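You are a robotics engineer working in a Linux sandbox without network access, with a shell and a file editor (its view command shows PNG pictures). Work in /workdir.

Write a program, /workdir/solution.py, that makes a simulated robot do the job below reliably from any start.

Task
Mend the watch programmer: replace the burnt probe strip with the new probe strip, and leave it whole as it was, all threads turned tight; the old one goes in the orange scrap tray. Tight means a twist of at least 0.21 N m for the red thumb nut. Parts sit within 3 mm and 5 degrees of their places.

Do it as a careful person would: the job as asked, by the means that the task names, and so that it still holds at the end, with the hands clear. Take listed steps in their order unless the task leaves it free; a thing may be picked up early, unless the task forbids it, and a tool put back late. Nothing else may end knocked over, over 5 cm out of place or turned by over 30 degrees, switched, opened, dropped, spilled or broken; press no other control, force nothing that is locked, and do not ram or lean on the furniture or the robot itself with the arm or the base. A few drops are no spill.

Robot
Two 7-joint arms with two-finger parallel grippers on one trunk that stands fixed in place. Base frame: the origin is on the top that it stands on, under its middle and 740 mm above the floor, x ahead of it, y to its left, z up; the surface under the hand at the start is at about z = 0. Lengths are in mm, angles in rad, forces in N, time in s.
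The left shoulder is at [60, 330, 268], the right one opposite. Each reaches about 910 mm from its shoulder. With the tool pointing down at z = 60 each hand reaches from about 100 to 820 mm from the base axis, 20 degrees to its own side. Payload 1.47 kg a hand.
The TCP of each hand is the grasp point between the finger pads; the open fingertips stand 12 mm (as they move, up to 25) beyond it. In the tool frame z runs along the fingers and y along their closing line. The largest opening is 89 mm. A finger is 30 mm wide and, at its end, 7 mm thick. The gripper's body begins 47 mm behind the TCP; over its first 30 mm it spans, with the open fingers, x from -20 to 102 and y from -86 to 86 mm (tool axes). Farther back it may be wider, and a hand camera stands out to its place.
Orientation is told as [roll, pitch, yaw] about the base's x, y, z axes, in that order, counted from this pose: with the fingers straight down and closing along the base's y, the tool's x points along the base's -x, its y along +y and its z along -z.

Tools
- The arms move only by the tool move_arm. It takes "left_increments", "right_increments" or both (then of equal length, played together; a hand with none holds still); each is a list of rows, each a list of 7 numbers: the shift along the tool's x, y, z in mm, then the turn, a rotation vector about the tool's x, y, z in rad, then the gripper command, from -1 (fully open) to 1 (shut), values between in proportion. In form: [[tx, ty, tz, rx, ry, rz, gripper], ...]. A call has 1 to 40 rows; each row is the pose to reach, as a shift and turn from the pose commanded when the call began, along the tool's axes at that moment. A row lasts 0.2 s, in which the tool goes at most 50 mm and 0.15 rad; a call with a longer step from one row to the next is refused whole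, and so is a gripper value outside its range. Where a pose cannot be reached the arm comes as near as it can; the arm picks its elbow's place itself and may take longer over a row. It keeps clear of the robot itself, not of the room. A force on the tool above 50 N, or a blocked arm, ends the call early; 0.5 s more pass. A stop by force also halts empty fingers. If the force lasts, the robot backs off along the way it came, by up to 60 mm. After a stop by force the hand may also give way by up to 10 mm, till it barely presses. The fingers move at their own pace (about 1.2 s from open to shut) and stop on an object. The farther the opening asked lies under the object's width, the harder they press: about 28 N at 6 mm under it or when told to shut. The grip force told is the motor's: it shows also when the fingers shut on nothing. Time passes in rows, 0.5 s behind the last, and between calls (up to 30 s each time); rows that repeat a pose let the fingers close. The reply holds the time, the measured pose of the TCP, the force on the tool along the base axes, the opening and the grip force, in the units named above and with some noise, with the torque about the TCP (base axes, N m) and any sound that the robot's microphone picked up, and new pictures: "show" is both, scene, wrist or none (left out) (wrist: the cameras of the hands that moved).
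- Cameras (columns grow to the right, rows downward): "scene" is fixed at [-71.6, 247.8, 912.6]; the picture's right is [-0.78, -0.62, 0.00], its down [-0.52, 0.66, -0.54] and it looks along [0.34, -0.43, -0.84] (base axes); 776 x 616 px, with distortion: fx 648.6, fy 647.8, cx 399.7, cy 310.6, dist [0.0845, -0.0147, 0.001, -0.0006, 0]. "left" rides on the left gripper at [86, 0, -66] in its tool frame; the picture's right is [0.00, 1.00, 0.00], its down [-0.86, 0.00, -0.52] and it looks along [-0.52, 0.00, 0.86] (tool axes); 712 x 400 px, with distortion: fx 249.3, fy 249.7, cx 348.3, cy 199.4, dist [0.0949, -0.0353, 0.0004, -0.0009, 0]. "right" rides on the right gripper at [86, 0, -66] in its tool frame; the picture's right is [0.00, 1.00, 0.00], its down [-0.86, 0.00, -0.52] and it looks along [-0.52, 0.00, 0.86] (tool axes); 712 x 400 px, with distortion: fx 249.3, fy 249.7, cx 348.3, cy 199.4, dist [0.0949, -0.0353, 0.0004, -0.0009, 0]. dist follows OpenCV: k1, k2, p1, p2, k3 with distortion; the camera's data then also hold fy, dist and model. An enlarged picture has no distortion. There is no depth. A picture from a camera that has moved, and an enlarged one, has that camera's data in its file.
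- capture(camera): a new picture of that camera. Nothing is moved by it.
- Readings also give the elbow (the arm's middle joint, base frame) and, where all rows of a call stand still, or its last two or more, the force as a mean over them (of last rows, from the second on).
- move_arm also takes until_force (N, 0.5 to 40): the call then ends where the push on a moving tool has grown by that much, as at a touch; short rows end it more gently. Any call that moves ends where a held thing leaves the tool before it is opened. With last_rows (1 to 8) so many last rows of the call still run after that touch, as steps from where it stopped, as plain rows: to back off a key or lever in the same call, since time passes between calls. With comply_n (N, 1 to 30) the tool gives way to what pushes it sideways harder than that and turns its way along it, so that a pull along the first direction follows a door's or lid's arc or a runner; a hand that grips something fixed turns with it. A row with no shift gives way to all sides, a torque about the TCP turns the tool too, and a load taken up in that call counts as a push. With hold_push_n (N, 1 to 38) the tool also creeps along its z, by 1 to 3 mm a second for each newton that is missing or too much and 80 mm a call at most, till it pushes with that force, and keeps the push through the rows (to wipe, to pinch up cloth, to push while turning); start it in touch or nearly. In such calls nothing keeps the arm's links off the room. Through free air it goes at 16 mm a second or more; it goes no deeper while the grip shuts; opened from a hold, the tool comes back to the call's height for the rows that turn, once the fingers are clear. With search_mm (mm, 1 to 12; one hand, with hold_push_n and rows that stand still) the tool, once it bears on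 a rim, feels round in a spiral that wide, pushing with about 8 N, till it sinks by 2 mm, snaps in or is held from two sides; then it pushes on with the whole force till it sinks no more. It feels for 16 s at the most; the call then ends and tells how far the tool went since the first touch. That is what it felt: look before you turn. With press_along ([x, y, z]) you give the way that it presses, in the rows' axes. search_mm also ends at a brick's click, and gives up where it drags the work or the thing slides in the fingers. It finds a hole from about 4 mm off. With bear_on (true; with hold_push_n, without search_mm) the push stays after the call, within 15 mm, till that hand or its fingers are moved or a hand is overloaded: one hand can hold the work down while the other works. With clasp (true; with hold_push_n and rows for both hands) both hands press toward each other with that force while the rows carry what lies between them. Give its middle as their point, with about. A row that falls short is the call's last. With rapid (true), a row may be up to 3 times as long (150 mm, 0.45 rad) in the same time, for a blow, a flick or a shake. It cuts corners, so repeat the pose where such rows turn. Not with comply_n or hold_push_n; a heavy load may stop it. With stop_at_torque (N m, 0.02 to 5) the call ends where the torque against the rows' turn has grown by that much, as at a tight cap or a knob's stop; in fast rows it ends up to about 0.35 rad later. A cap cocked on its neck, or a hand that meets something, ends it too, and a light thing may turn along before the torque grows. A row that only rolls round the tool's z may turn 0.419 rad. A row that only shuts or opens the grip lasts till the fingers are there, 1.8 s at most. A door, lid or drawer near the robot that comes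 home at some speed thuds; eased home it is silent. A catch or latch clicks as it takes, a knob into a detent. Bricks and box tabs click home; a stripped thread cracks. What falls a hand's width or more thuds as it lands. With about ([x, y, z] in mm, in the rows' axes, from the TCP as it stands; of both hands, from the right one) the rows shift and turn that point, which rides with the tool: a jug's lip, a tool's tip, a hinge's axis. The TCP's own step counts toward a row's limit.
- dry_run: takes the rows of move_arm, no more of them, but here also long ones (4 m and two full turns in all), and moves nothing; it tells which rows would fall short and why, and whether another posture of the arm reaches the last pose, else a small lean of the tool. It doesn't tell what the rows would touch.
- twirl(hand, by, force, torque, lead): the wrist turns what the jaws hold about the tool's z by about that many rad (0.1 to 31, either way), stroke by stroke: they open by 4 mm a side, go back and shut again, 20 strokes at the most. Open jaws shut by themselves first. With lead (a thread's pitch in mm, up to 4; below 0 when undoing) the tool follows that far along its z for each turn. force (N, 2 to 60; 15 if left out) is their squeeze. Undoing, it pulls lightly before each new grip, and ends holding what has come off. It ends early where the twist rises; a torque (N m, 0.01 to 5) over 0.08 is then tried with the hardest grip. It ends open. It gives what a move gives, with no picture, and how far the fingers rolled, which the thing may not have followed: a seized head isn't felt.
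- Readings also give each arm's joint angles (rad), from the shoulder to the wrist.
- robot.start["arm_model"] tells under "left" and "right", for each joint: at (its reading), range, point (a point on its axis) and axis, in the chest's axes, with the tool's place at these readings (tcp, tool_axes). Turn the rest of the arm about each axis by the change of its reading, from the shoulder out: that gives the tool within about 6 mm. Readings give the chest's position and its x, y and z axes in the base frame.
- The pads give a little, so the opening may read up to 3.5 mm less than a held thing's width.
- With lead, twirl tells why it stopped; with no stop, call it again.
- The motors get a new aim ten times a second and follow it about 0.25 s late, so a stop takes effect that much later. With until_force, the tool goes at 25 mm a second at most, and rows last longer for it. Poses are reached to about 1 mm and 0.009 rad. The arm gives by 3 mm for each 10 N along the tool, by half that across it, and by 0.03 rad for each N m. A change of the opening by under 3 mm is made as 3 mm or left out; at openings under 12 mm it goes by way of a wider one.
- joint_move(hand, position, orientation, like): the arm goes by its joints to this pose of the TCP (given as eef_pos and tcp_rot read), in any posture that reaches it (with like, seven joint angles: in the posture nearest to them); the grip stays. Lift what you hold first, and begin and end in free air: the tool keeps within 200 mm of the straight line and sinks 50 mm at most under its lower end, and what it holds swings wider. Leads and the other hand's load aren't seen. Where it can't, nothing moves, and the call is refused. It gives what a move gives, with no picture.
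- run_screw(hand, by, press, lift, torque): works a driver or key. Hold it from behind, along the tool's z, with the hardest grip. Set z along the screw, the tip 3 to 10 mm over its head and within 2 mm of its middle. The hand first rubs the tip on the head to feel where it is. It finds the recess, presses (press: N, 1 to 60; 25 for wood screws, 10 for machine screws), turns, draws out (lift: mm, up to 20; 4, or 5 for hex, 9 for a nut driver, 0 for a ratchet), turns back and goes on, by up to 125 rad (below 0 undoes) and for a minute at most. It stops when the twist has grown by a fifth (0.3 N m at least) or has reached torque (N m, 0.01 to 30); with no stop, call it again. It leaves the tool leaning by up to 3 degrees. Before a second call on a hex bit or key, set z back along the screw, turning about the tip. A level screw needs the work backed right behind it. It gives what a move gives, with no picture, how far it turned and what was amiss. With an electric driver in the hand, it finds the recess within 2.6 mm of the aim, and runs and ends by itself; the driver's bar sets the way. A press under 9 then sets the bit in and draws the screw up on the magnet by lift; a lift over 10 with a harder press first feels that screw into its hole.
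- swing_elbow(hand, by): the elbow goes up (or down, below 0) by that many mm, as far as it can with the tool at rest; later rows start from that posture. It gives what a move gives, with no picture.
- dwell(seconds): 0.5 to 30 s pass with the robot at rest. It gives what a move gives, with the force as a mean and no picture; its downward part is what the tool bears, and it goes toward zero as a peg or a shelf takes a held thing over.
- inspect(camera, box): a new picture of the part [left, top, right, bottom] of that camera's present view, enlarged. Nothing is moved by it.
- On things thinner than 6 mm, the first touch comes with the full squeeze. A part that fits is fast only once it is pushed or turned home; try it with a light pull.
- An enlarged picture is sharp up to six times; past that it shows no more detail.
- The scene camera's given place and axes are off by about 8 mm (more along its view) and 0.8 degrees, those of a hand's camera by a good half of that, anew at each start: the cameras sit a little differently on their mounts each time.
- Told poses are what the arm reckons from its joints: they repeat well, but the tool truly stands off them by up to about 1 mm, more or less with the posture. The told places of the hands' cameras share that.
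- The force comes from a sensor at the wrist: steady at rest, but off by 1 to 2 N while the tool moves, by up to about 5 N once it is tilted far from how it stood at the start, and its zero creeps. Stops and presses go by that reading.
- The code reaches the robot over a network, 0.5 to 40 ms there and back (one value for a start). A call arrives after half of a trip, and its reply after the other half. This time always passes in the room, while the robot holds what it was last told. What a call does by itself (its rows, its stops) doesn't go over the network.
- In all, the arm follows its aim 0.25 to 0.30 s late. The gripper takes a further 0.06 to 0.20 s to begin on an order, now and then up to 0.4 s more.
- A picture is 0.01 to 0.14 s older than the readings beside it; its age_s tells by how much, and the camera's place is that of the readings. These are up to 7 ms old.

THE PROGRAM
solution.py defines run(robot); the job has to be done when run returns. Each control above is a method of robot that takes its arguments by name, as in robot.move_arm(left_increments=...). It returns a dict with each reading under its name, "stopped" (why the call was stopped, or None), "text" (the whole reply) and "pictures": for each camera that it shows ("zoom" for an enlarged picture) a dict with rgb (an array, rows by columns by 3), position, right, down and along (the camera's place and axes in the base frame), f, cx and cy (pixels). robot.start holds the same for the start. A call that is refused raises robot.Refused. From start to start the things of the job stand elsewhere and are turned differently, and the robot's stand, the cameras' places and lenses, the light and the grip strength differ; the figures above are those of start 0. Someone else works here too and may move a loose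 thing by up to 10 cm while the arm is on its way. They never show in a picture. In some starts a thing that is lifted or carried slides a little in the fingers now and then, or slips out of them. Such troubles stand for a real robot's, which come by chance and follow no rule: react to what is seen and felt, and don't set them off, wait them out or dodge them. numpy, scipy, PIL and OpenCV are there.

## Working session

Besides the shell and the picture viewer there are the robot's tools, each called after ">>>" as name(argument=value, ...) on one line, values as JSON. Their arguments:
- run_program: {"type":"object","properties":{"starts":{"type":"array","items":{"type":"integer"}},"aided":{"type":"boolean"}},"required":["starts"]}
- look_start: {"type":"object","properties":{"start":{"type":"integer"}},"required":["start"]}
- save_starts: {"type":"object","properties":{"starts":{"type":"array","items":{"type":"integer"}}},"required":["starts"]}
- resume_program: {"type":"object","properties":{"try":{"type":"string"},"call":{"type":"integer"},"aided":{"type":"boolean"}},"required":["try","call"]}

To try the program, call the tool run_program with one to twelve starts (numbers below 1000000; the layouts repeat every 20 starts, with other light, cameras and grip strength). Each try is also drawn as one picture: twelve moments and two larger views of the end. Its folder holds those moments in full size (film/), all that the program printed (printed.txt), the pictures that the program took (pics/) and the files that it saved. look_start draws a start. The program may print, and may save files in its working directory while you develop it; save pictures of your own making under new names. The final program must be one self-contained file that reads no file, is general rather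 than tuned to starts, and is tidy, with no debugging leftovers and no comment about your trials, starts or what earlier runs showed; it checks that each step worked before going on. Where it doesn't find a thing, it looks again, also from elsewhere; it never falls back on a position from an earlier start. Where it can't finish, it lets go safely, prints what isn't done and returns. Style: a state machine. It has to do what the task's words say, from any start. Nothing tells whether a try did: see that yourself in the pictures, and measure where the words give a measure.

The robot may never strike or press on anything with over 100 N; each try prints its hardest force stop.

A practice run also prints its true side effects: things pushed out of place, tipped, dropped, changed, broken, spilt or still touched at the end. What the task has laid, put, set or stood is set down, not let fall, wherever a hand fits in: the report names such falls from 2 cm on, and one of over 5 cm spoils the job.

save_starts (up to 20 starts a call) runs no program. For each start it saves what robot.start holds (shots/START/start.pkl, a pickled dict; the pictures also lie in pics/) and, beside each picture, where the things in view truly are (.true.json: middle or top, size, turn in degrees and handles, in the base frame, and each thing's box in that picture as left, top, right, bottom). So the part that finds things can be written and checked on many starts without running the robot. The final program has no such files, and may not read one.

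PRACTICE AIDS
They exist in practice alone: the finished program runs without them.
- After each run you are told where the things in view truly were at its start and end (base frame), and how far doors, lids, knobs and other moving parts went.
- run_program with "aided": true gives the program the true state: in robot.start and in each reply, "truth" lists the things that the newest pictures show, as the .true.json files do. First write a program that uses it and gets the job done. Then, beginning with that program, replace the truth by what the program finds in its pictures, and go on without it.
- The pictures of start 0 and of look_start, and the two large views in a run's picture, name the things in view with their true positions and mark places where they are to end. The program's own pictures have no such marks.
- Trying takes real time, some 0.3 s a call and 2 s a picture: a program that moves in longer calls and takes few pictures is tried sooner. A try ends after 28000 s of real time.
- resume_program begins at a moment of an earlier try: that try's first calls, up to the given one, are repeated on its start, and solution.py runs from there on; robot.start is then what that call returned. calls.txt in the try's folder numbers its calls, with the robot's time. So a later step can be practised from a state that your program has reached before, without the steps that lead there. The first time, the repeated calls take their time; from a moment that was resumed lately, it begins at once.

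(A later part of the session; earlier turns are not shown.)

```bash
cd /workdir && cat src/70_job.py | head -520
```

```text
# ---------------------------------------------------------------- the job

TRANSIT = 350.0          # the TCP's height for moves over the leaflet
PARKED, LOOKOUTS = 620.0, (480.0, 580.0, 400.0)
TRAY_FLOOR = 4.0
HEAD_DOWN = 2.6          # a nut that leans more can be righted from any side
NEARLY_SHUT = 3.0
STUD_NECK = 16.0         # a stud's threaded end; below it the stud is thicker
IN_HAND = (0.3, 1, 3, 0.002, 0.03, 0.01)    # how far a part may shift and turn between the pads
NEST_PLAY = (2.7, 2.7, 6, 0.1, 0.1, 0.1)    # how far off a module in its nest may seem
TIGHT = 0.35             # N m; the job asks for 0.21
SETBACKS_A_STEP, PLANS_A_STEP = 7, 16
ALL_ROUND = (-2.1, -0.7, 0.7, 2.1)
NUT_SIDES = (np.arange(14) + 0.5) * np.pi / 7
NUT_IN_HAND = (1.5, 1.5, 1.0, 0.01, 0.01, 0.1)
PROBES = ([(0, 0), (1, 0), (-1, 0), (0, 1), (0, -1), (2, 0), (-2, 0)],
          [(0, 0), (1.2, 1.2), (-1.2, -1.2), (-1.2, 1.2), (1.2, -1.2), (0, 2), (0, -2)])


class State(enum.Enum):
    SURVEY = enum.auto()
    CALIBRATE = enum.auto()
    ALLOT = enum.auto()
    NEXT = enum.auto()
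    COUNT = enum.auto()
    PLAN = enum.auto()
    SIGHT = enum.auto()
    GRASP = enum.auto()
    PICK_UP = enum.auto()
    PUSH = enum.auto()
    TURN_OVER = enum.auto()
    UNSCREW = enum.auto()
    LIFT = enum.auto()
    CARRY = enum.auto()
    ENTER = enum.auto()
    CENTRE = enum.auto()
    LOWER = enum.auto()
    SCREW = enum.auto()
    TIGHTEN = enum.auto()
    RELEASE = enum.auto()
    VERIFY = enum.auto()
    RECOVER = enum.auto()
    FIND = enum.auto()
    SEARCH = enum.auto()
    INSPECT = enum.auto()
    WITHDRAW = enum.auto()
    END = enum.auto()


class Job:
    """The state machine. Each state is the method of its name, and gives the next state."""

    def __init__(self, robot):
        self.robot = robot
        self.arms = [Arm(robot, "left"), Arm(robot, "right")]
        first, second = (Part(f"{side} thumb nut", NUT, shift(x, 0, 84), Place.SEAT)
                         for side, x in (("left", -STUD_X), ("right", STUD_X)))
        self.bar = bar = Part("clamp bar", BAR, shift(z=66), Place.SEAT)
        self.plate = plate = Part("nest plate", PLATE, shift(z=47), Place.SEAT)
        burnt = Part("burnt probe strip", BURNT_STRIP, shift(z=35), Place.SEAT)
        self.new = Part("new probe strip", STRIP, shift(z=35), Place.TABLE)
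        self.modules = [Part(f"watch module {k}", MODULE, shift(x, 0, 8), Place.SEAT, plate)
                        for k, x in enumerate(NESTS_X, 1)]
        self.room = Room(self.arms, [first, second, bar, plate, burnt, self.new, *self.modules])
        self.steps = [Step(part, Place.TABLE) for part in (first, second, bar, plate)] + [Step(burnt, Place.TRAY)]
        self.steps += [Step(part, Place.SEAT) for part in (self.new, plate, bar, first, second)]
        # The bar rocks on the modules, so the nuts are drawn up in turns, with the bar level.
        self.steps += [Step(second, Place.SEAT, SEATED, slack=0.8), Step(first, Place.SEAT, SEATED),
                       Step(second, Place.SEAT, TIGHT), Step(first, Place.SEAT, TIGHT)]
        self.views = []
        self.device_for = {}     # the programmer's pose as each arm reckons it
        self.parked = set()
        self.lost = []           # parts that have to be looked for
        self.counts_due = 0      # after a fall, how often the modules are checked at the most
        self.setbacks = self.plans = 0
        self.arm = self.part = self.target = None
        self.held = None         # the part's pose in the tool's frame
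        self.seen = None         # the same as the camera makes it out, which is a little off in height and pitch
        self.clarity = 0.0       # the share of its edges that the camera made out then
        self.goal = None         # the pose that it is to be brought to
        self.holding = False

    def run(self):
        state = State.SURVEY
        while state is not State.END:
            state = self.advance(state)

    def advance(self, state):
        try:
            return getattr(self, state.name.lower())()
        except (Setback, self.robot.Refused) as trouble:
            print(f"Setback in {state.name}: {trouble}")
            self.setbacks += 1
            if isinstance(trouble, Slipped) and self.holding:
                self.part.pose, self.holding, self.counts_due = self.arm.pose @ self.held, False, 3
                if self.part is self.plate:
                    self.plate.kind = BARE_PLATE
            return State.END if state is State.WITHDRAW or self.setbacks > 2 * SETBACKS_A_STEP else State.RECOVER

    # ------------------------------------------------------------ getting about

    @staticmethod
    def lookout(arm, z):
        """A pose high before the arm's base, with the camera looking down on the table."""
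        return downward(*arm.base, z, 0) @ shift(x=210) @ spin(y=0.4)

    def above(self, arm, pose):
        """The pose at the height for long moves that lies nearest to straight above this one."""
        spoke, reach = pose[:2, 3] - arm.base, apart(pose, arm.base)
        poses = np.array([downward(*(arm.base + spoke * np.clip(reach, least, 560) / reach), TRANSIT, heading(pose))
                          for least in range(200, 440, 40)])
        return poses[self.room.cramp(arm, poses).argmin()]

    def park(self, arm):
        if arm not in self.parked:
            if arm.aim[2, 3] < TRANSIT - 5:
                clear = at_height(arm.aim, max(arm.aim[2, 3], 200))
                with contextlib.suppress(OutOfReach):
                    arm.follow(line(arm.aim, clear) + line(clear, self.above(arm, arm.aim)))
            arm.jump(self.lookout(arm, PARKED))
            self.parked.add(arm)

    def travel(self, goal):
        """Bring the working hand to a pose in free air, with the other arm out of the way."""
        self.park(self.room.other(self.arm))
        if self.arm.is_wound_up and not self.holding:
            self.park(self.arm)
        self.steer(self.arm, goal)

    def steer(self, arm, goal):
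        if arm in self.parked:
            self.parked.remove(arm)
            arm.jump(self.above(arm, goal))
        load, balls = self.part if self.holding and arm is self.arm else None, hand_balls(arm.opening)
        if load:
            balls = np.vstack([balls, load_balls(load.kind, self.held)])
        way = self.room.route(arm, arm.aim, goal, balls, load)
        if way is None:
            arm.beyond.append(goal)
            raise OutOfReach(f"the {arm.side} hand has no clear way")
        legs = zip([arm.aim] + way[1], way[1])
        poses = [pose for leg in legs for pose in line(*leg, 30 if load else 45, 0.145)] + [goal]
        arm.venture(poses, self.room.is_by_wall(arm))

    def easiest(self, poses, reluctance=0.7):
        """Of these poses in free air the one that suits the working arm best, the earlier the better; or None."""
        cost = self.room.strain(self.arm, np.array(poses), self.arm.opening, self.room.fixtures())
        cost += reluctance * np.arange(len(poses))
        return poses[cost.argmin()] if np.isfinite(cost.min()) else None

    def overview(self, z):
        """Pictures of the whole table from both hands at this height: of its front part and of its back part."""
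        views = []
        for arm in sorted(self.arms, key=lambda each: each is not self.arm):
            self.park(arm)
        for arm in self.arms:
            arm.jump(self.lookout(arm, z))
            for pitch in (0, 0.28):
                arm.glide(arm.aim @ spin(y=pitch), rest=1)
                views.append(arm.look())
                if arm.camera.table is None:
                    arm.camera.table = table_colour(views[-1])
            arm.jump(self.lookout(arm, PARKED))
        return views

    def views_from(self, choices):
        """The working hand's views, each from the easiest of some poses, as far as it reaches them."""
        views = []
        for poses in choices:
            if (pose := self.easiest(poses)) is not None:
                with contextlib.suppress(OutOfReach):
                    self.travel(pose)
                    views.append(self.arm.look())
        return views

    def views_round(self, centre, rolls):
        """Views of a place from above, one for each roll."""
        azimuths = self.arm.bearing(centre) + np.array(rolls)
        return self.views_from([downward(*centre[:2, 3], z, azimuth) @ shift(x) for x in (60, 30, 0, -30)]
                               for azimuth, z in zip(azimuths, itertools.cycle((230, 190))))

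    def views_close(self):
        """Views straight down on the nuts, from where the hand will be when it brings the long parts."""
        ends = [self.room.device @ spin(z=side) for side in (0, np.pi)]
        poses = [downward(*(end @ shift(x=40))[:2, 3], 135, heading(end)) for end in ends]
        return self.views_from([pose] for pose in sorted(poses, key=self.arm.roll, reverse=True))

    # ------------------------------------------------------------ getting to know the table

    def survey(self):
        """Find the programmer, the leaflet, the tray and the new strip."""
        room, self.views = self.room, []
        for z in LOOKOUTS:
            self.views += self.overview(z)
            score, device = NUT_PAIR.find(self.views, room.chart)
            room.device = device if inverse(device)[1, 3] < 0 else device @ spin(z=np.pi)
            if min(score, self.find_surroundings()) > 0.35:
                return State.CALIBRATE
        raise Setback("not all things of the job are in sight")

    def find_surroundings(self):
        room = self.room
        leaflet_score, room.leaflet = find_leaflet(self.views, room.device)
        tray_score, room.tray = find_tray(self.views, room.chart)
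        strip_score, self.new.pose = STRIP.blot.find(self.views, room.chart, blinds=room.blinds(self.new))
        room.map_table(self.views)
        return min(leaflet_score, tray_score, strip_score)

    def calibrate(self):
        """Each hand looks at the programmer from all round, to learn how its camera sits and where the studs are."""
        room = self.room
        for self.arm in [arm for arm in self.arms if arm not in self.device_for]:
            views = self.views_round(room.device, np.array(ALL_ROUND) + 0.15 * self.setbacks)
            if len(views) < 2:
                raise Setback(f"the {self.arm.side} hand can't look at the programmer")
            self.arm.camera.error = np.zeros(6)
            pose, share = calibrate(views, room.device, self.arm.camera)
            if share < 0.5:
                raise Setback(f"the {self.arm.side} camera doesn't make out the programmer")
            room.device = pose
            self.device_for[self.arm], _ = refine(whole_shape(), pose, views + 2 * self.views_close(),
                                                  (3, 3, 0, 0, 0, 0.02), camera=self.arm.camera)
            print("   near", self.arm.camera.error[:3], (1000 * self.arm.camera.error[3:]).round(), self.device_for[self.arm][:2, 3], heading(self.device_for[self.arm]))
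        self.find_surroundings()
        for part in room.parts:
            if part.place is Place.SEAT and not part.carrier:
                part.pose = room.device @ part.seat
        return State.ALLOT

    def allot(self):
        """Keep the nearest free places on the table for the long parts."""
        for self.part in (self.plate, self.bar):
            if self.choose_grip(Place.TABLE):
                self.room.taken.append((self.part, (self.goal, *self.part.kind.box, 8)))
        return State.NEXT

    # ------------------------------------------------------------ planning a step

    def next(self):
        """Take up the first step that is not done."""
        while self.steps and self.steps[0].done:
            print(f"Done: {self.steps.pop(0)}.")
            self.setbacks = self.plans = 0
        if not self.steps:
            return State.INSPECT
        self.part = self.lost[0] if self.lost else self.steps[0].part
        if self.lost:
            return State.FIND
        if self.counts_due and self.bar.place is Place.TABLE and self.part.place and not self.part.carrier:
            return State.COUNT
        return State.PLAN if self.plans < PLANS_A_STEP else State.WITHDRAW

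    def count(self):
        """See whether the modules lie in their nests. Those that don't go back there by way of the table."""
        self.part = plate = self.plate
        views = self.survey_near(plate.pose)
        pose, share = fit(BARE_PLATE, self.pose_for(self.arm), views, (3, 3, 0, 0, 0, 0.02), (2, 2, 0, 0, 0, 0.02))
        if share < 0.45:
            raise Setback(f"the {plate.name} isn't where it was")
        self.counts_due -= 1
        for module in self.modules:
            nest = pose @ module.seat
            seen, share = fit(MODULE, raised(nest, 1), views, (4.5, 4.5, 1.5, 0, 0, 0.15), (2, 2, 1.5, 0.1, 0.1, 0.1))
            off = inverse(nest) @ seen
            print("   nest %.2f" % share, off[:3, 3], rotvec(off[:3, :3]))
            is_in = share > FAIR_FIT and np.all(np.abs(np.r_[off[:3, 3], rotvec(off[:3, :3])]) < NEST_PLAY)
            module.place = Place.SEAT if is_in or not self.counts_due else None
            module.pose = nest if module.place else seen if share > GOOD_FIT else None
        astray = [module for module in self.modules if not module.place]
        self.lost = [module for module in astray if module.pose is None]
        self.steps[:0] = [Step(module, place) for place in (Place.TABLE, Place.SEAT) for module in astray]
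        plate.pose, plate.kind = pose, BARE_PLATE if astray else PLATE
        if not astray:
            self.counts_due = 0
            for module in self.modules:
                module.pose = None
        return State.NEXT

    def seat_for(self, arm):
        return (self.part.carrier.pose if self.part.carrier else self.device_for[arm]) @ self.part.seat

    def pose_for(self, arm):
        return self.seat_for(arm) if self.part.place is Place.SEAT else self.part.pose

    def on_stud(self, pose):
        return self.part.kind is NUT and not self.part.lean and apart(pose, self.room.device @ self.part.seat) < 4

    def is_askew(self):
        """Whether the part lies as it fell, in none of its places."""
        return self.part.place is None and not self.on_stud(self.part.pose)

    def sense(self):
        """Which way the present step turns a nut that is on its stud."""
        return DO_UP if self.steps[0].twist and self.part.place is Place.SEAT else UNDO

    def stroke_window(self, arm):
        """The middle of the best range of rolls for turning the nut on its stud, and what it costs."""
        middles, seat = np.linspace(-0.8, 0.8, 9), self.seat_for(arm)
        costs = [self.room.strain(arm, np.array([self.at_stud(arm, seat, middle + roll)
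                                                 for roll in np.linspace(-STROKE / 2, STROKE / 2, 9)]),
                                  self.part.opening, self.room.fixtures()).max() for middle in middles]
        return middles[np.argmin(costs)], min(costs)

    @staticmethod
    def at_stud(arm, nut, roll):
        return downward(*nut[:2, 3], nut[2, 3] + NUT.grip_height, arm.bearing(nut) + roll)

    def grips(self, arm):
        """The ways to hold the part: its pose in the tool's frame, and what that way costs."""
        pose = self.pose_for(arm)
        if self.on_stud(pose):
            roll, cost = self.stroke_window(arm)
            return [(inverse(self.at_stud(arm, pose, roll - self.sense() * STROKE / 2)) @ pose, cost)]
        ways = self.tipped_grips(arm) if self.part.lean else self.upright_grips()
        place = self.room.place_under(pose)
        at = None if place is Place.SEAT and self.part.place is not Place.SEAT else place
        obstacles = self.room.fixtures() + self.room.things(self.part, at)
        strains = self.room.strain(arm, np.array([pose @ way for way, _ in ways]), self.part.opening, obstacles)
        return [(inverse(way), cost + strain) for (way, cost), strain in zip(ways, strains)]

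    def upright_grips(self):
        """The tool's poses on a part that stands on its foot, each with its cost."""
        kind = self.part.kind
        places = kind.places_round(0) if self.is_askew() and not kind.is_small else kind.grip_places
        return [(downward(0, 0, kind.grip_height, side) @ shift(x), 0.4 * rank)
                for side in (NUT_SIDES if kind is NUT else (0, np.pi)) for rank, x in enumerate(places)]

    def tipped_grips(self, arm):
        """The same for a part that has tipped over. Best are the grips with which it can be righted."""
        kind, lean = self.part.kind, self.part.lean
        if kind.is_small:
            sides = [0] if lean < HEAD_DOWN else NUT_SIDES if kind is NUT else np.arange(4) * np.pi / 2
            plain = itertools.product(np.arange(24) * np.pi / 12, (0, 7, -7))
            return ([(spin(z=side) @ pitched(PITCH_RANGE[0]), 0) for side in sides]
                    + [(spin(z=side) @ shift(x) @ pitched(0), 5 + abs(x)) for side, x in plain])
        height = max(apply(kind.lie(lean), kind.size[2] / 2 * UP)[2] + OVERHAND, 26)
        faces_away = {side: arm.mirror * np.sin(lean) * np.cos(side) > 0.5 for side in (0, np.pi)}
        return [(downward(0, 0, height, side) @ shift(x), 0.4 * rank + 4 * faces_away[side])
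                for side in faces_away for rank, x in enumerate(kind.places_round(HANDS_APART / 2))]

    def goals(self, arm, held, start, target):
        """Poses of the part at the target, and what each costs the arm with the part held like this."""
        room, kind = self.room, self.part.kind
        if target is Place.TABLE:
            poses, costs = room.parking(arm, self.part, held, start)
            return [(poses[k], costs[k]) for k in np.argsort(costs)[:40:4]]
        home = raised(room.tray, TRAY_FLOOR) if target is Place.TRAY else self.seat_for(arm)
        if kind is NUT:
            roll, cost = self.stroke_window(arm)
            return [(flat(*home[:3, 3], heading(self.at_stud(arm, home, roll + STROKE / 2) @ held)), cost)]
        poses = [home @ spin(z=2 * np.pi * k / kind.symmetry) for k in range(kind.symmetry)]
        obstacles = room.fixtures() + room.things(self.part, target)
        return list(zip(poses, room.strain(arm, np.array(poses) @ inverse(held), self.part.opening, obstacles)))

    def choose(self, grips, target):
        """Settle on the one of these grips (arm, held, cost, tool pose) that has the best way to the target."""
        part, best = self.part, np.inf
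        options = [(cost + more, arm, held, tool, goal) for arm, held, cost, tool in grips
                   for goal, more in self.goals(arm, held, tool, target) if np.isfinite(more)]
        for cost, arm, held, tool, goal in sorted(options, key=lambda option: option[0]):
            balls = np.vstack([hand_balls(part.kind.size[1]), load_balls(part.kind, held)])
            if cost < best and (way := self.room.route(arm, tool, goal @ inverse(held), balls, part)):
                if cost + way[0] < best:
                    best, self.arm, self.held, self.goal, self.target = cost + way[0], arm, held, goal, target
        return best < np.inf

    def choose_anew(self, target):
        """With the part in hand, settle on a goal at the target."""
        return self.choose([(self.arm, self.held, 0, self.arm.aim)], target)

    def choose_grip(self, target):
        """Settle on the arm, the grip and the goal at the target. Tells whether there are any."""
        grips = [(arm, held, cost + 0.3 * (arm is not self.arm), self.pose_for(arm) @ inverse(held))
                 for arm in self.arms for held, cost in self.grips(arm) if np.isfinite(cost)]
        grips.sort(key=lambda grip: grip[2])
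        return self.choose(grips[:4] if target is Place.TABLE else grips, target)

    def plan(self):
        """A part goes by the table if it lies askew, or if no arm reaches both it and its place."""
        self.plans += 1
        target = Place.TABLE if self.is_askew() and self.steps[0].place is Place.SEAT else self.steps[0].place
        if self.choose_grip(target) or self.choose_grip(Place.TABLE):
            return State.SIGHT
        if self.part.place is not Place.SEAT:
            return State.PUSH
        raise Setback(f"no hand can take the {self.part.name} to its place")

    # ------------------------------------------------------------ seeing the part

    def hover(self, tool):
        """Where the hand looks from at a part that it grips with this pose: if it can, so that it sees both ends."""
        kind = self.part.kind
        above = raised(downward(*tool[:3, 3], heading(tool)), 50 if kind.is_small else 95)
        best = self.easiest([above @ shift(max(kind.size[0] / 2 - 96 + self.held[0, 3], 0)), above], reluctance=5)
        return above if best is None else best

    def look_twice(self):
        """The hand's view from where it is, and one from a step aside, which gives depth."""
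        arm = self.arm
        views = [arm.look()]
        aside = self.easiest([arm.aim @ shift(*step) for step in ((0, 60, -10), (0, -60, -10), (-50, 0, -10))])
        if aside is not None:
            arm.glide(aside, rest=1)
            views.append(arm.look())
        return views

    def locate(self, views, guess, reach=0):
        """The part near the guess in a hand's views, or within reach of it by its colour; None if it isn't there.

        One view can't tell how high the part lies, so it is taken to lie as high as the guess.
        """
        kind, room, guesses, depth = self.part.kind, self.room, [guess], len(views) > 1
        if reach:
            score, spot = kind.blot.find(views, Chart.around(guess, reach + kind.size[0] / 2),
                                         blinds=room.blinds(self.part, Place.TRAY))
            if score > 0.3 and (apart(spot, guess) > 10 or abs(spot[:3, 0] @ guess[:3, 1]) > 0.06):
                guesses.append(levelled(facing_like(spot, guess), TRAY_FLOOR * (room.place_under(spot) is Place.TRAY)))
        fits = []
        for each in guesses:
            if self.on_stud(each):
                spans, freedom = (1.5, 1.5, 3 * depth, 0, 0, 0), (0.7, 0.7, 3 * depth, 0, 0, 0.1)
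            elif each[2, 3] > TRAY_FLOOR + 2:
                spans = (3, 3, 4.5 * depth, 0, 0.035 * depth, 0.012)
                freedom = (2, 2, 3 * depth, 0.02 * depth, 0.02 * depth, 0.02)
            else:
                spans, freedom = (12, 7.5, 0, 0, 0, 0.06 * (kind is not NUT)), (3, 3, 0, 0, 0, 0.1)
            fits.append(fit(kind, each, views, spans, freedom))
        pose, share = max(fits, key=lambda pair: pair[1])
        return pose if share > max(GOOD_FIT - 0.03 * self.setbacks, 0.45) else None

    def note(self, pose):
        """Keep the part's pose, and the place that it is in with that pose."""
        part, room = self.part, self.room
        place, feet = room.place_under(pose), apply(pose, part.kind.underside)
        floor = TRAY_FLOOR * (place is Place.TRAY)
        is_flat = feet[:, 2].max() < floor + 6 and tilt(pose) < 0.15
        off = apply(inverse(self.seat_for(self.arm)) @ pose, part.kind.ends)
        if place is Place.SEAT or np.abs(off.mean(0)).max() < 5:
            place = Place.SEAT
            print("   off", off.round(1).tolist())
            is_low = off[:, 2].max() < (NEST_PLAY[2] if part.carrier else 4)
            is_in = is_low and not part.lean and max(abs(off[:, 0].mean()), *np.abs(off[:, 1])) < 3
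        elif place is Place.TRAY and self.steps[0].place is Place.TRAY:
            is_in = np.all(np.abs(apply(inverse(room.tray), feet)) < (120, 50, 25))
        else:
            is_in = is_flat and not part.lean
        part.pose, part.place = levelled(pose, floor) if is_flat else pose, place if is_in else None

    def sight(self):
        """Look at the part from above the planned grip."""
        arm, part = self.arm, self.part
        guess = self.pose_for(arm)
        self.travel(self.hover(guess @ inverse(self.held)))
        if self.is_askew():
            return State.PICK_UP
        pose = self.locate([arm.look()], guess, 130 * (self.room.place_under(guess) is not Place.SEAT))
        if pose is None:
            raise Setback(f"the {part.name} isn't where it was")
        if self.on_stud(pose):
            pose = frame(pose[:3, 3], guess[:3, :3])
        self.note(pose)
        return State.NEXT if apart(pose, guess) > 12 or abs(wrap(heading(pose) - heading(guess))) > 0.2 else State.GRASP

    # ------------------------------------------------------------ taking it

    def approach(self):
        """Bring the open fingers to just above the part. Gives the tool's pose for the grip."""
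        arm, tool = self.arm, self.part.pose @ inverse(self.held)
        arm.try_out([raised(tool, 30), tool])
        arm.opening = self.part.opening
        arm.glide(tool @ shift(z=-45))
        arm.settle(tool @ shift(z=-22))
        return tool

    def pick_up(self):
        """Take a part that lies askew. A small one that has tipped over is turned toward upright on its way."""
        arm, part, tool = self.arm, self.part, self.approach()
        arm.glide(tool, step=3.5, until_force=6)
        if arm.pose[2, 3] > tool[2, 3] + 7:
            raise Setback(f"the fingers meet something beside the {part.name}")
        arm.grip(NEARLY_SHUT)
        if not NEARLY_SHUT + 3 < arm.width < part.kind.size[1] + 10:
            raise Setback(f"the fingers don't have the {part.name}")
        self.held, self.clarity, self.holding = inverse(arm.pose) @ part.pose, 0.0, True
        if part.kind.is_small and part.lean and tool[2, 0] < -0.1:
            self.held = inverse(pitched(min(part.lean + PITCH_RANGE[0], PITCH_RANGE[1])))
            if not self.choose_anew(Place.TABLE):
                raise Setback(f"there is no room to right the {part.name}")
        return State.LIFT

    def push(self):
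        """Push a part that the fingers don't get round into the open."""
        ways = [(*way, arm) for arm in self.arms for way in self.room.pushes(arm, self.part)]
        cost, start, end, self.arm = min(ways, key=lambda way: way[0])
        if np.isinf(cost):
            raise Setback(f"no hand gets at the {self.part.name}")
        arm = self.arm
        self.travel(raised(start, 60))
        arm.grip(0)
        arm.settle(raised(start, 40))
        if arm.glide(start, step=3, until_force=4):
            raise Setback(f"the fingers meet something beside the {self.part.name}")
        arm.glide(end, step=5, until_force=8)
        self.part.pose = shift(*(arm.pose - start)[:2, 3]) @ self.part.pose
        back = line(arm.aim, start, step=8)[0]
        arm.follow([back] + line(back, raised(back, 60)))
        arm.grip(self.part.opening)
        return State.FIND

    def turn_over(self):
        """Hand a long part that has tipped over to the other arm, which takes it a quarter turn farther round."""
        giver, taker, part = self.arm, self.room.other(self.arm), self.part
        body = self.held @ part.kind.lie(part.lean)
        along, _, depth = apply(body, part.kind.size[2] / 2 * UP)
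        grip = shift(HANDS_APART * np.sign(along), 0, depth) @ spin(x=-giver.mirror * np.pi / 2) @ shift(z=-OVERHAND)
        stances = {lean: inverse(grip) @ body @ inverse(part.kind.lie(lean)) for lean in QUARTER_LEANS}
        lean = max(stances, key=lambda each: tilt(stances[each]))
        offer = self.room.meeting(giver, grip, load_balls(part.kind, body), part)
```

```bash
cd /workdir && sed -n 520,860p src/70_job.py
```

```text
        offer = self.room.meeting(giver, grip, load_balls(part.kind, body), part)
        self.travel(offer)
        taker.opening = part.kind.breadth(lean) + 22
        try:
            self.steer(taker, offer @ grip @ shift(z=-STAND_OFF))
            taker.settle(giver.pose @ grip @ shift(z=-50))
            if taker.glide(giver.pose @ grip, step=4, until_force=7):
                raise Setback(f"the {taker.side} fingers meet the {part.name}")
            taker.grip(NEARLY_SHUT)
            if not NEARLY_SHUT + 3 < taker.width < part.kind.breadth(lean) + 3:
                raise Setback(f"the {taker.side} fingers don't get the {part.name}")
            self.arm, self.held, part.lean = taker, stances[lean], lean
        finally:
            free = self.room.other(self.arm)
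            free.grip(free.width + 22)
            free.glide(free.aim @ shift(z=-STAND_OFF), step=25)
        if not self.choose_anew(Place.TABLE):
            raise Setback(f"there is no room to lay the {part.name} down")
        return State.CARRY

    def grasp(self):
        arm, part, kind, tool = self.arm, self.part, self.part.kind, self.approach()
        pose = self.locate([arm.look()], part.pose)
        if pose is None or apart(pose, part.pose) > 4:
            raise Setback(f"the {part.name} is no longer under the hand")
        if arm.glide(tool, step=3.5, until_force=7) and arm.pose[2, 3] > tool[2, 3] + 2:
            raise Setback(f"the fingers meet something beside the {part.name}")
        arm.grip(kind.squeeze)
        if not kind.is_between(arm.width):
            raise Setback(f"the fingers don't have the {part.name}")
        if self.on_stud(part.pose) and self.sense() == DO_UP:
            return State.TIGHTEN
        self.learn_hold()
        if self.on_stud(part.pose):
            return State.UNSCREW
        self.holding, part.place = True, None
        return State.LIFT

    def learn_hold(self):
        """See how the part sits in the fingers while it still rests, as its height and pitch are known then."""
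        arm, kind = self.arm, self.part.kind
        views, guess = [arm.look()], self.held.copy()
        guess[[0, 2], 3] = (inverse(arm.pose) @ self.part.pose)[[0, 2], 3]
        pose, _ = fit(kind, arm.pose @ guess, views, (0, 0, 0, 0, 0, 0) if kind is not NUT else (3, 3, 0, 0, 0, 0),
                      (0.05, 1, 0, 0, 0, 0.01) if kind is not NUT else (1.5, 1.5, 0, 0, 0, 0.1))
        seen, self.clarity = refine(kind.shape, pose, views, IN_HAND if kind is not NUT else NUT_IN_HAND)
        print("   seen %.2f" % self.clarity, (inverse(pose) @ seen)[:3, 3])
        if kind is NUT:
            pose[:3, :3] = seen[:3, :3] = (arm.pose @ guess)[:3, :3]
        self.held, self.seen = inverse(arm.pose) @ pose, inverse(arm.pose) @ seen

    def wrench(self, nut):
        return Wrench(self.arm, nut, self.part.seat[2, 3], self.stroke_window(self.arm)[0])

    def unscrew(self):
        self.part.place, self.part.twist = None, 0.0
        self.wrench(self.part.pose).run_off()
        self.holding = True
        return State.LIFT

    def lift(self):
        """Draw the part straight up, clear of what it stands in."""
        arm, part = self.arm, self.part
        foot = arm.pose @ self.held
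        clear = {Place.SEAT: part.seat[2, 3] + part.kind.entry + 6, Place.TRAY: 40, Place.TABLE: 12}
        rise = max(clear[self.room.place_under(foot)] - apply(foot, part.kind.ends)[:, 2].min(), 3)
        if arm.glide(raised(arm.aim, rise), step=5, until_force=15):
            part.pose, self.holding = arm.pose @ self.held, False
            raise Setback(f"the {part.name} sticks")
        self.check_hold()
        return State.TURN_OVER if part.needs_turning_over and not self.setbacks > SETBACKS_A_STEP else State.CARRY

    def check_hold(self):
        """See whether the part has slid in the fingers."""
        arm, kind = self.arm, self.part.kind
        if arm.width < arm.opening + 3:
            raise Slipped(f"the {self.part.name} has left the fingers")
        if not self.clarity:
            return
        views, guess = [arm.look()], arm.pose @ self.seen
        if kind is NUT:
            pose, share = fit(kind, guess, views, (4.5, 4.5, 0, 0, 0, 0), NUT_IN_HAND)
            pose[:3, :3] = guess[:3, :3]
        else:
            pose, share = refine(kind.shape, guess, views, IN_HAND)
            pads = arm.pose @ shift(z=finger_length(arm.width) - 10)
            for sideways, swing in itertools.product((0, 12), (0, 0.16, -0.16, 0.32, -0.32, 0.48, -0.48)):
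                if share < (0.7 if sideways else 0.9) * self.clarity:
                    sunk = pads @ shift(z=4.5) @ spin(y=swing) @ inverse(pads) @ guess
                    slid, more = fit(kind, sunk, views, (sideways, 0, 4.5, 0, 0.08, 0), IN_HAND)
                    pose, share = (slid, more) if more > share + 0.05 else (pose, share)
        print("   share %.2f of %.2f" % (share, self.clarity))
        if share < 0.7 * self.clarity:
            self.clarity = 0
            raise Setback(f"the {self.part.name} isn't seen in the fingers as it was")
        seen = inverse(arm.pose) @ pose
        self.seen, self.held = seen, seen @ inverse(self.seen) @ self.held
        if self.target is Place.SEAT and tilt(spin(x=np.pi) @ self.held) > 0.12:
            raise Setback(f"the {self.part.name} has swung in the fingers")

    # ------------------------------------------------------------ bringing it and setting it down

    def carry(self):
        """Bring the part over its goal."""
        self.bring()
        if self.target is Place.TRAY and not self.is_over_tray():
            self.aim_at_tray()
            self.bring()
        return State.ENTER if self.target is Place.SEAT else State.LOWER

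    def bring(self):
        height = self.part.kind.entry + 12 if self.target is Place.SEAT else CARRY_FLOOR
        height = TRAY_BOX[1][2] + MARGIN if self.target is Place.TRAY else height
        self.travel(raised(self.goal, height) @ inverse(self.held))
        self.check_hold()

    def held_view(self):
        view = self.arm.look()
        view.blinds.append((self.arm.pose @ self.held @ self.part.kind.lie(self.part.lean), *self.part.kind.box))
        return view

    def is_over_tray(self):
        """Whether the tray's rim shows all round the part in the hand."""
        _, share = fit_tray(self.room.tray, [self.held_view()], reach=12)
        print("   over tray %.2f" % share)
        return share > 0.5

    def note_tray(self, views):
        """See where the tray stands now. Tells whether it was seen."""
        room = self.room
        score, pose = find_tray(views, Chart.around(room.tray, 300))
        print("   tray", round(score, 2), pose[:2, 3], heading(pose))
        room.tray = pose if score > 0.45 else room.tray
        return score > 0.45

    def aim_at_tray(self):
        """Look for the tray from beside its place, where the strip in the hand doesn't hide it."""
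        tool = raised(self.goal @ inverse(self.held), 130)
        sides = [tool @ shift(45, y) @ spin(z=roll) for roll in (0, 0.6, -0.6) for y in (-120, 120)]
        while (pose := self.easiest(sides)) is not None:
            sides = [side for side in sides if side is not pose]
            self.travel(pose)
            if self.note_tray([self.held_view()]) or self.note_tray([each.look() for each in self.parked]):
                if self.choose_anew(Place.TRAY) or self.choose_anew(Place.TABLE):
                    return
                break
        raise Setback("the hand doesn't get over the tray")

    def enter(self):
        """Feel the part onto the ends of its studs or between its brackets."""
        arm, kind = self.arm, self.part.kind
        if kind is NUT:
            return self.enter_nut()
        height, inside = kind.entry, max(kind.entry - 9, 2)
        for probe in PROBES[self.setbacks % 2]:
            goal = self.goal @ shift(*probe)
            tool = goal @ inverse(self.held)
            arm.settle(raised(tool, height + 4))
            arm.sink(tool[2, 3] + inside - 3, step=1.0, force=3)
            print("   probe", probe, (arm.pose - tool)[:3, 3].round(1), arm.force, arm.torque)
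            height = arm.pose[2, 3] - tool[2, 3]
            if height < inside:
                self.goal = goal
                return State.CENTRE if kind.entry > STUD_NECK else State.LOWER
            arm.glide(raised(arm.aim, 5), rest=1)
            self.check_hold()
        raise Setback(f"the {self.part.name} doesn't go in")

    def centre(self):
        """The studs are thicker below their ends, so feel out the middle of the play before going down."""
        arm = self.arm
        level, neck = arm.aim[2, 3], (self.goal @ inverse(self.held))[2, 3] + self.part.kind.entry - STUD_NECK
        for _ in range(5):
            middle = arm.feel_play(at_height(arm.aim, level), reach=3.2)
            print("   centre", (inverse(self.goal) @ middle @ self.held)[:2, 3], wrap(heading(middle @ self.held) - heading(self.goal)) * 1000)
            arm.settle(middle)
            self.goal = at_height(middle @ self.held, self.goal[2, 3])
            arm.sink(neck - 7, step=1.0, force=3)
            print("   neck", round(arm.pose[2, 3] - neck, 1))
            if arm.pose[2, 3] < neck - 4.5:
                return State.LOWER
        raise Setback(f"the {self.part.name} doesn't go down its studs")

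    def enter_nut(self):
        arm, tool = self.arm, self.goal @ inverse(self.held)
        arm.settle(raised(tool, NUT.entry + 3))
        if not arm.glide(raised(tool, THREAD_LENGTH - 4), step=1.0, until_force=3):
            raise Setback(f"the {self.part.name} misses its stud")
        touch = arm.pose[2, 3] - tool[2, 3]
        if touch > THREAD_LENGTH + 1.5:
            arm.feel_in(push=5, reach=5)
        height = arm.pose[2, 3] - tool[2, 3]
        print("   nut", round(touch, 1), round(height, 1), (arm.pose - tool)[:2, 3], arm.force)
        if height > max(THREAD_LENGTH + 3, touch - 4.5):
            raise Setback(f"the {self.part.name} doesn't go onto its stud")
        return State.SCREW

    def lower(self):
        """Feel the part down till it rests."""
        arm, tool = self.arm, self.goal @ inverse(self.held)
        if self.target is not Place.SEAT:
            arm.glide(raised(tool, arm.aim[2, 3] - tool[2, 3]))
        arm.sink(tool[2, 3] + 8, step=4, force=5)
        arm.sink(tool[2, 3] - 7, step=1.0, force=3)
        print("   down", (arm.pose - tool)[:3, 3].round(1), arm.force, arm.torque)
        if arm.pose[2, 3] > tool[2, 3] + 10:
            if self.target is Place.TABLE:
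                self.room.taken.append((None, (self.goal, *self.part.kind.box, 0)))
            raise Setback(f"the {self.part.name} stops short of its place")
        if self.target is Place.SEAT:
            self.check_hold()
            print("   ends", apply(inverse(self.goal) @ arm.pose @ self.held, self.part.kind.ends)[:, 2])
        return State.RELEASE

    def screw(self):
        """Start the nut on its thread and run it down."""
        wrench = self.wrench(self.arm.pose @ self.held)
        wrench.catch()
        self.part.pose, self.holding = self.goal, False
        wrench.run_on()
        return State.RELEASE

    def tighten(self):
        step, nut = self.steps[0], self.part
        wrench = self.wrench(nut.pose)
        wrench.seat()
        if step.twist > SEATED:
            twist = wrench.tighten(step.twist)
            print(f"The {nut.name} stands {twist:.2f} N m.")
            if twist < 0.75 * step.twist:
                raise Setback(f"the {nut.name} doesn't get tight")
        if step.slack:
            wrench.regrip(UNDO)
            wrench.turn(UNDO * step.slack, step=0.1)
        nut.twist = step.twist
        return State.RELEASE

    def release(self):
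        arm = self.arm
        self.part.pose, self.holding = self.goal, False
        arm.grip(self.part.opening)
        clear, above = raised(arm.aim, 25), self.hover(arm.aim)
        with contextlib.suppress(OutOfReach):
            arm.follow(line(arm.aim, clear, 12) + line(clear, above) + [above])
        return State.VERIFY if self.clarity else State.FIND

    def verify(self):
        """See that the part lies where it was meant to."""
        part = self.part
        views = self.look_twice() if self.target is Place.SEAT else [self.arm.look()]
        if self.target is Place.TRAY:
            self.note_tray(views)
        pose = self.locate(views, part.pose)
        if pose is not None:
            self.note(pose)
        if pose is None or part.place is not self.target:
            raise Setback(f"the {part.name} isn't seen {self.target.value}")
        return State.NEXT

    # ------------------------------------------------------------ after a setback

    def recover(self):
        """Try again with the part in hand, or set it down; with an empty hand, get clear and look for it."""
        arm, given_up = self.arm, self.setbacks > SETBACKS_A_STEP
        if self.part is None:
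            return State.WITHDRAW if self.setbacks > 2 else State.SURVEY
        if self.holding and self.setbacks <= SETBACKS_A_STEP + 2:
            self.choose_anew(Place.TABLE)
            return State.LIFT
        if self.holding:
            self.holding = False
            arm.sink(self.part.kind.grip_height - 7, step=2, force=4)
        if arm not in self.parked:
            arm.grip(self.part.opening)
            with contextlib.suppress(OutOfReach):
                arm.glide(at_height(arm.aim, max(arm.aim[2, 3], 150)), rest=1)
        return State.WITHDRAW if given_up else State.FIND

    def survey_near(self, centre):
        """Views of a place from all round, by the arm that suits it."""
        last = self.arm
        self.arm = min(self.arms, key=lambda arm: abs(apart(centre, arm.base) - 330) + 60 * (arm is not last))
        return self.views_round(centre, np.array(ALL_ROUND) + 0.15 * (self.setbacks - 1))

    def examine(self, centre, first=True):
        """Look at a place from all round. Tells whether the part is near there, and notes how it lies."""
        part, room, views = self.part, self.room, self.survey_near(centre)
        if len(views) < 2:
            return False
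        kind, volume = part.kind, room.volume(centre, views, part)
        ways = list(seek_small(kind, volume) if kind.is_small
                    else seek_long(kind, volume, self.seat_for(self.arm), room.nooks(part)))
        for each in sorted(ways, key=lambda way: -way[0])[:3]: print("   way", round(each[0]), room.likelihood(part.kind, *each[1:]), each[1][:3, 3], round(np.degrees(heading(each[1]))), round(tilt(each[1]), 2), round(each[2], 1))
        if not ways:
            return False
        _, stance, part.lean = max(ways, key=lambda way: way[0] * room.likelihood(kind, *way[1:]))
        self.note(stance if part.lean else facing_like(stance, part.pose))
        self.lost = [each for each in self.lost if each is not part]
        return self.examine(stance, first=False) if first and apart(stance, centre) > 80 else True

    def find(self):
        """Look for the part round where it was last. A fallen plate may have strewn its modules over the table."""
        if self.part.kind is BARE_PLATE:
            self.room.map_table(self.overview(LOOKOUTS[0]))
        if self.part.pose is None:
            self.part.pose = self.seat_for(self.arm)
        return State.NEXT if self.examine(self.part.pose) else State.SEARCH

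    def search(self):
        """Look for the part all over the table, and then closely at the likeliest places."""
        part, room = self.part, self.room
        spots = [part.kind.blot.find([view], room.chart, blinds=room.blinds(part))
                 for view in self.overview(LOOKOUTS[self.setbacks % len(LOOKOUTS)])]
        spots.sort(key=lambda spot: -spot[0])
        places = [pose for score, pose in spots if score > 0.25] + [room.device, room.tray]
        for k, place in enumerate(places):
            if all(apart(place, other) > 80 for other in places[:k]) and self.examine(place):
                return State.NEXT
        raise Setback(f"the {part.name} is nowhere to be seen")

    # ------------------------------------------------------------ the end

    def inspect(self):
        """A last look at the whole programmer."""
        views = self.views_round(self.room.device, (-0.7, 0.7))
        _, share = refine(whole_shape(), self.device_for[self.arm], views, (1, 1, 1, 0, 0, 0.005))
        print("   whole", share)
        print("The programmer is whole again." if share > 0.5 else "The programmer doesn't look as it did.")
        return State.WITHDRAW

    def withdraw(self):
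        for step in self.steps:
            print(f"Not done: {step}.")
        for arm in sorted(self.arms, key=lambda each: each is not self.arm):
            self.park(arm)
        return State.END


def run(robot):
    Job(robot).run()
```

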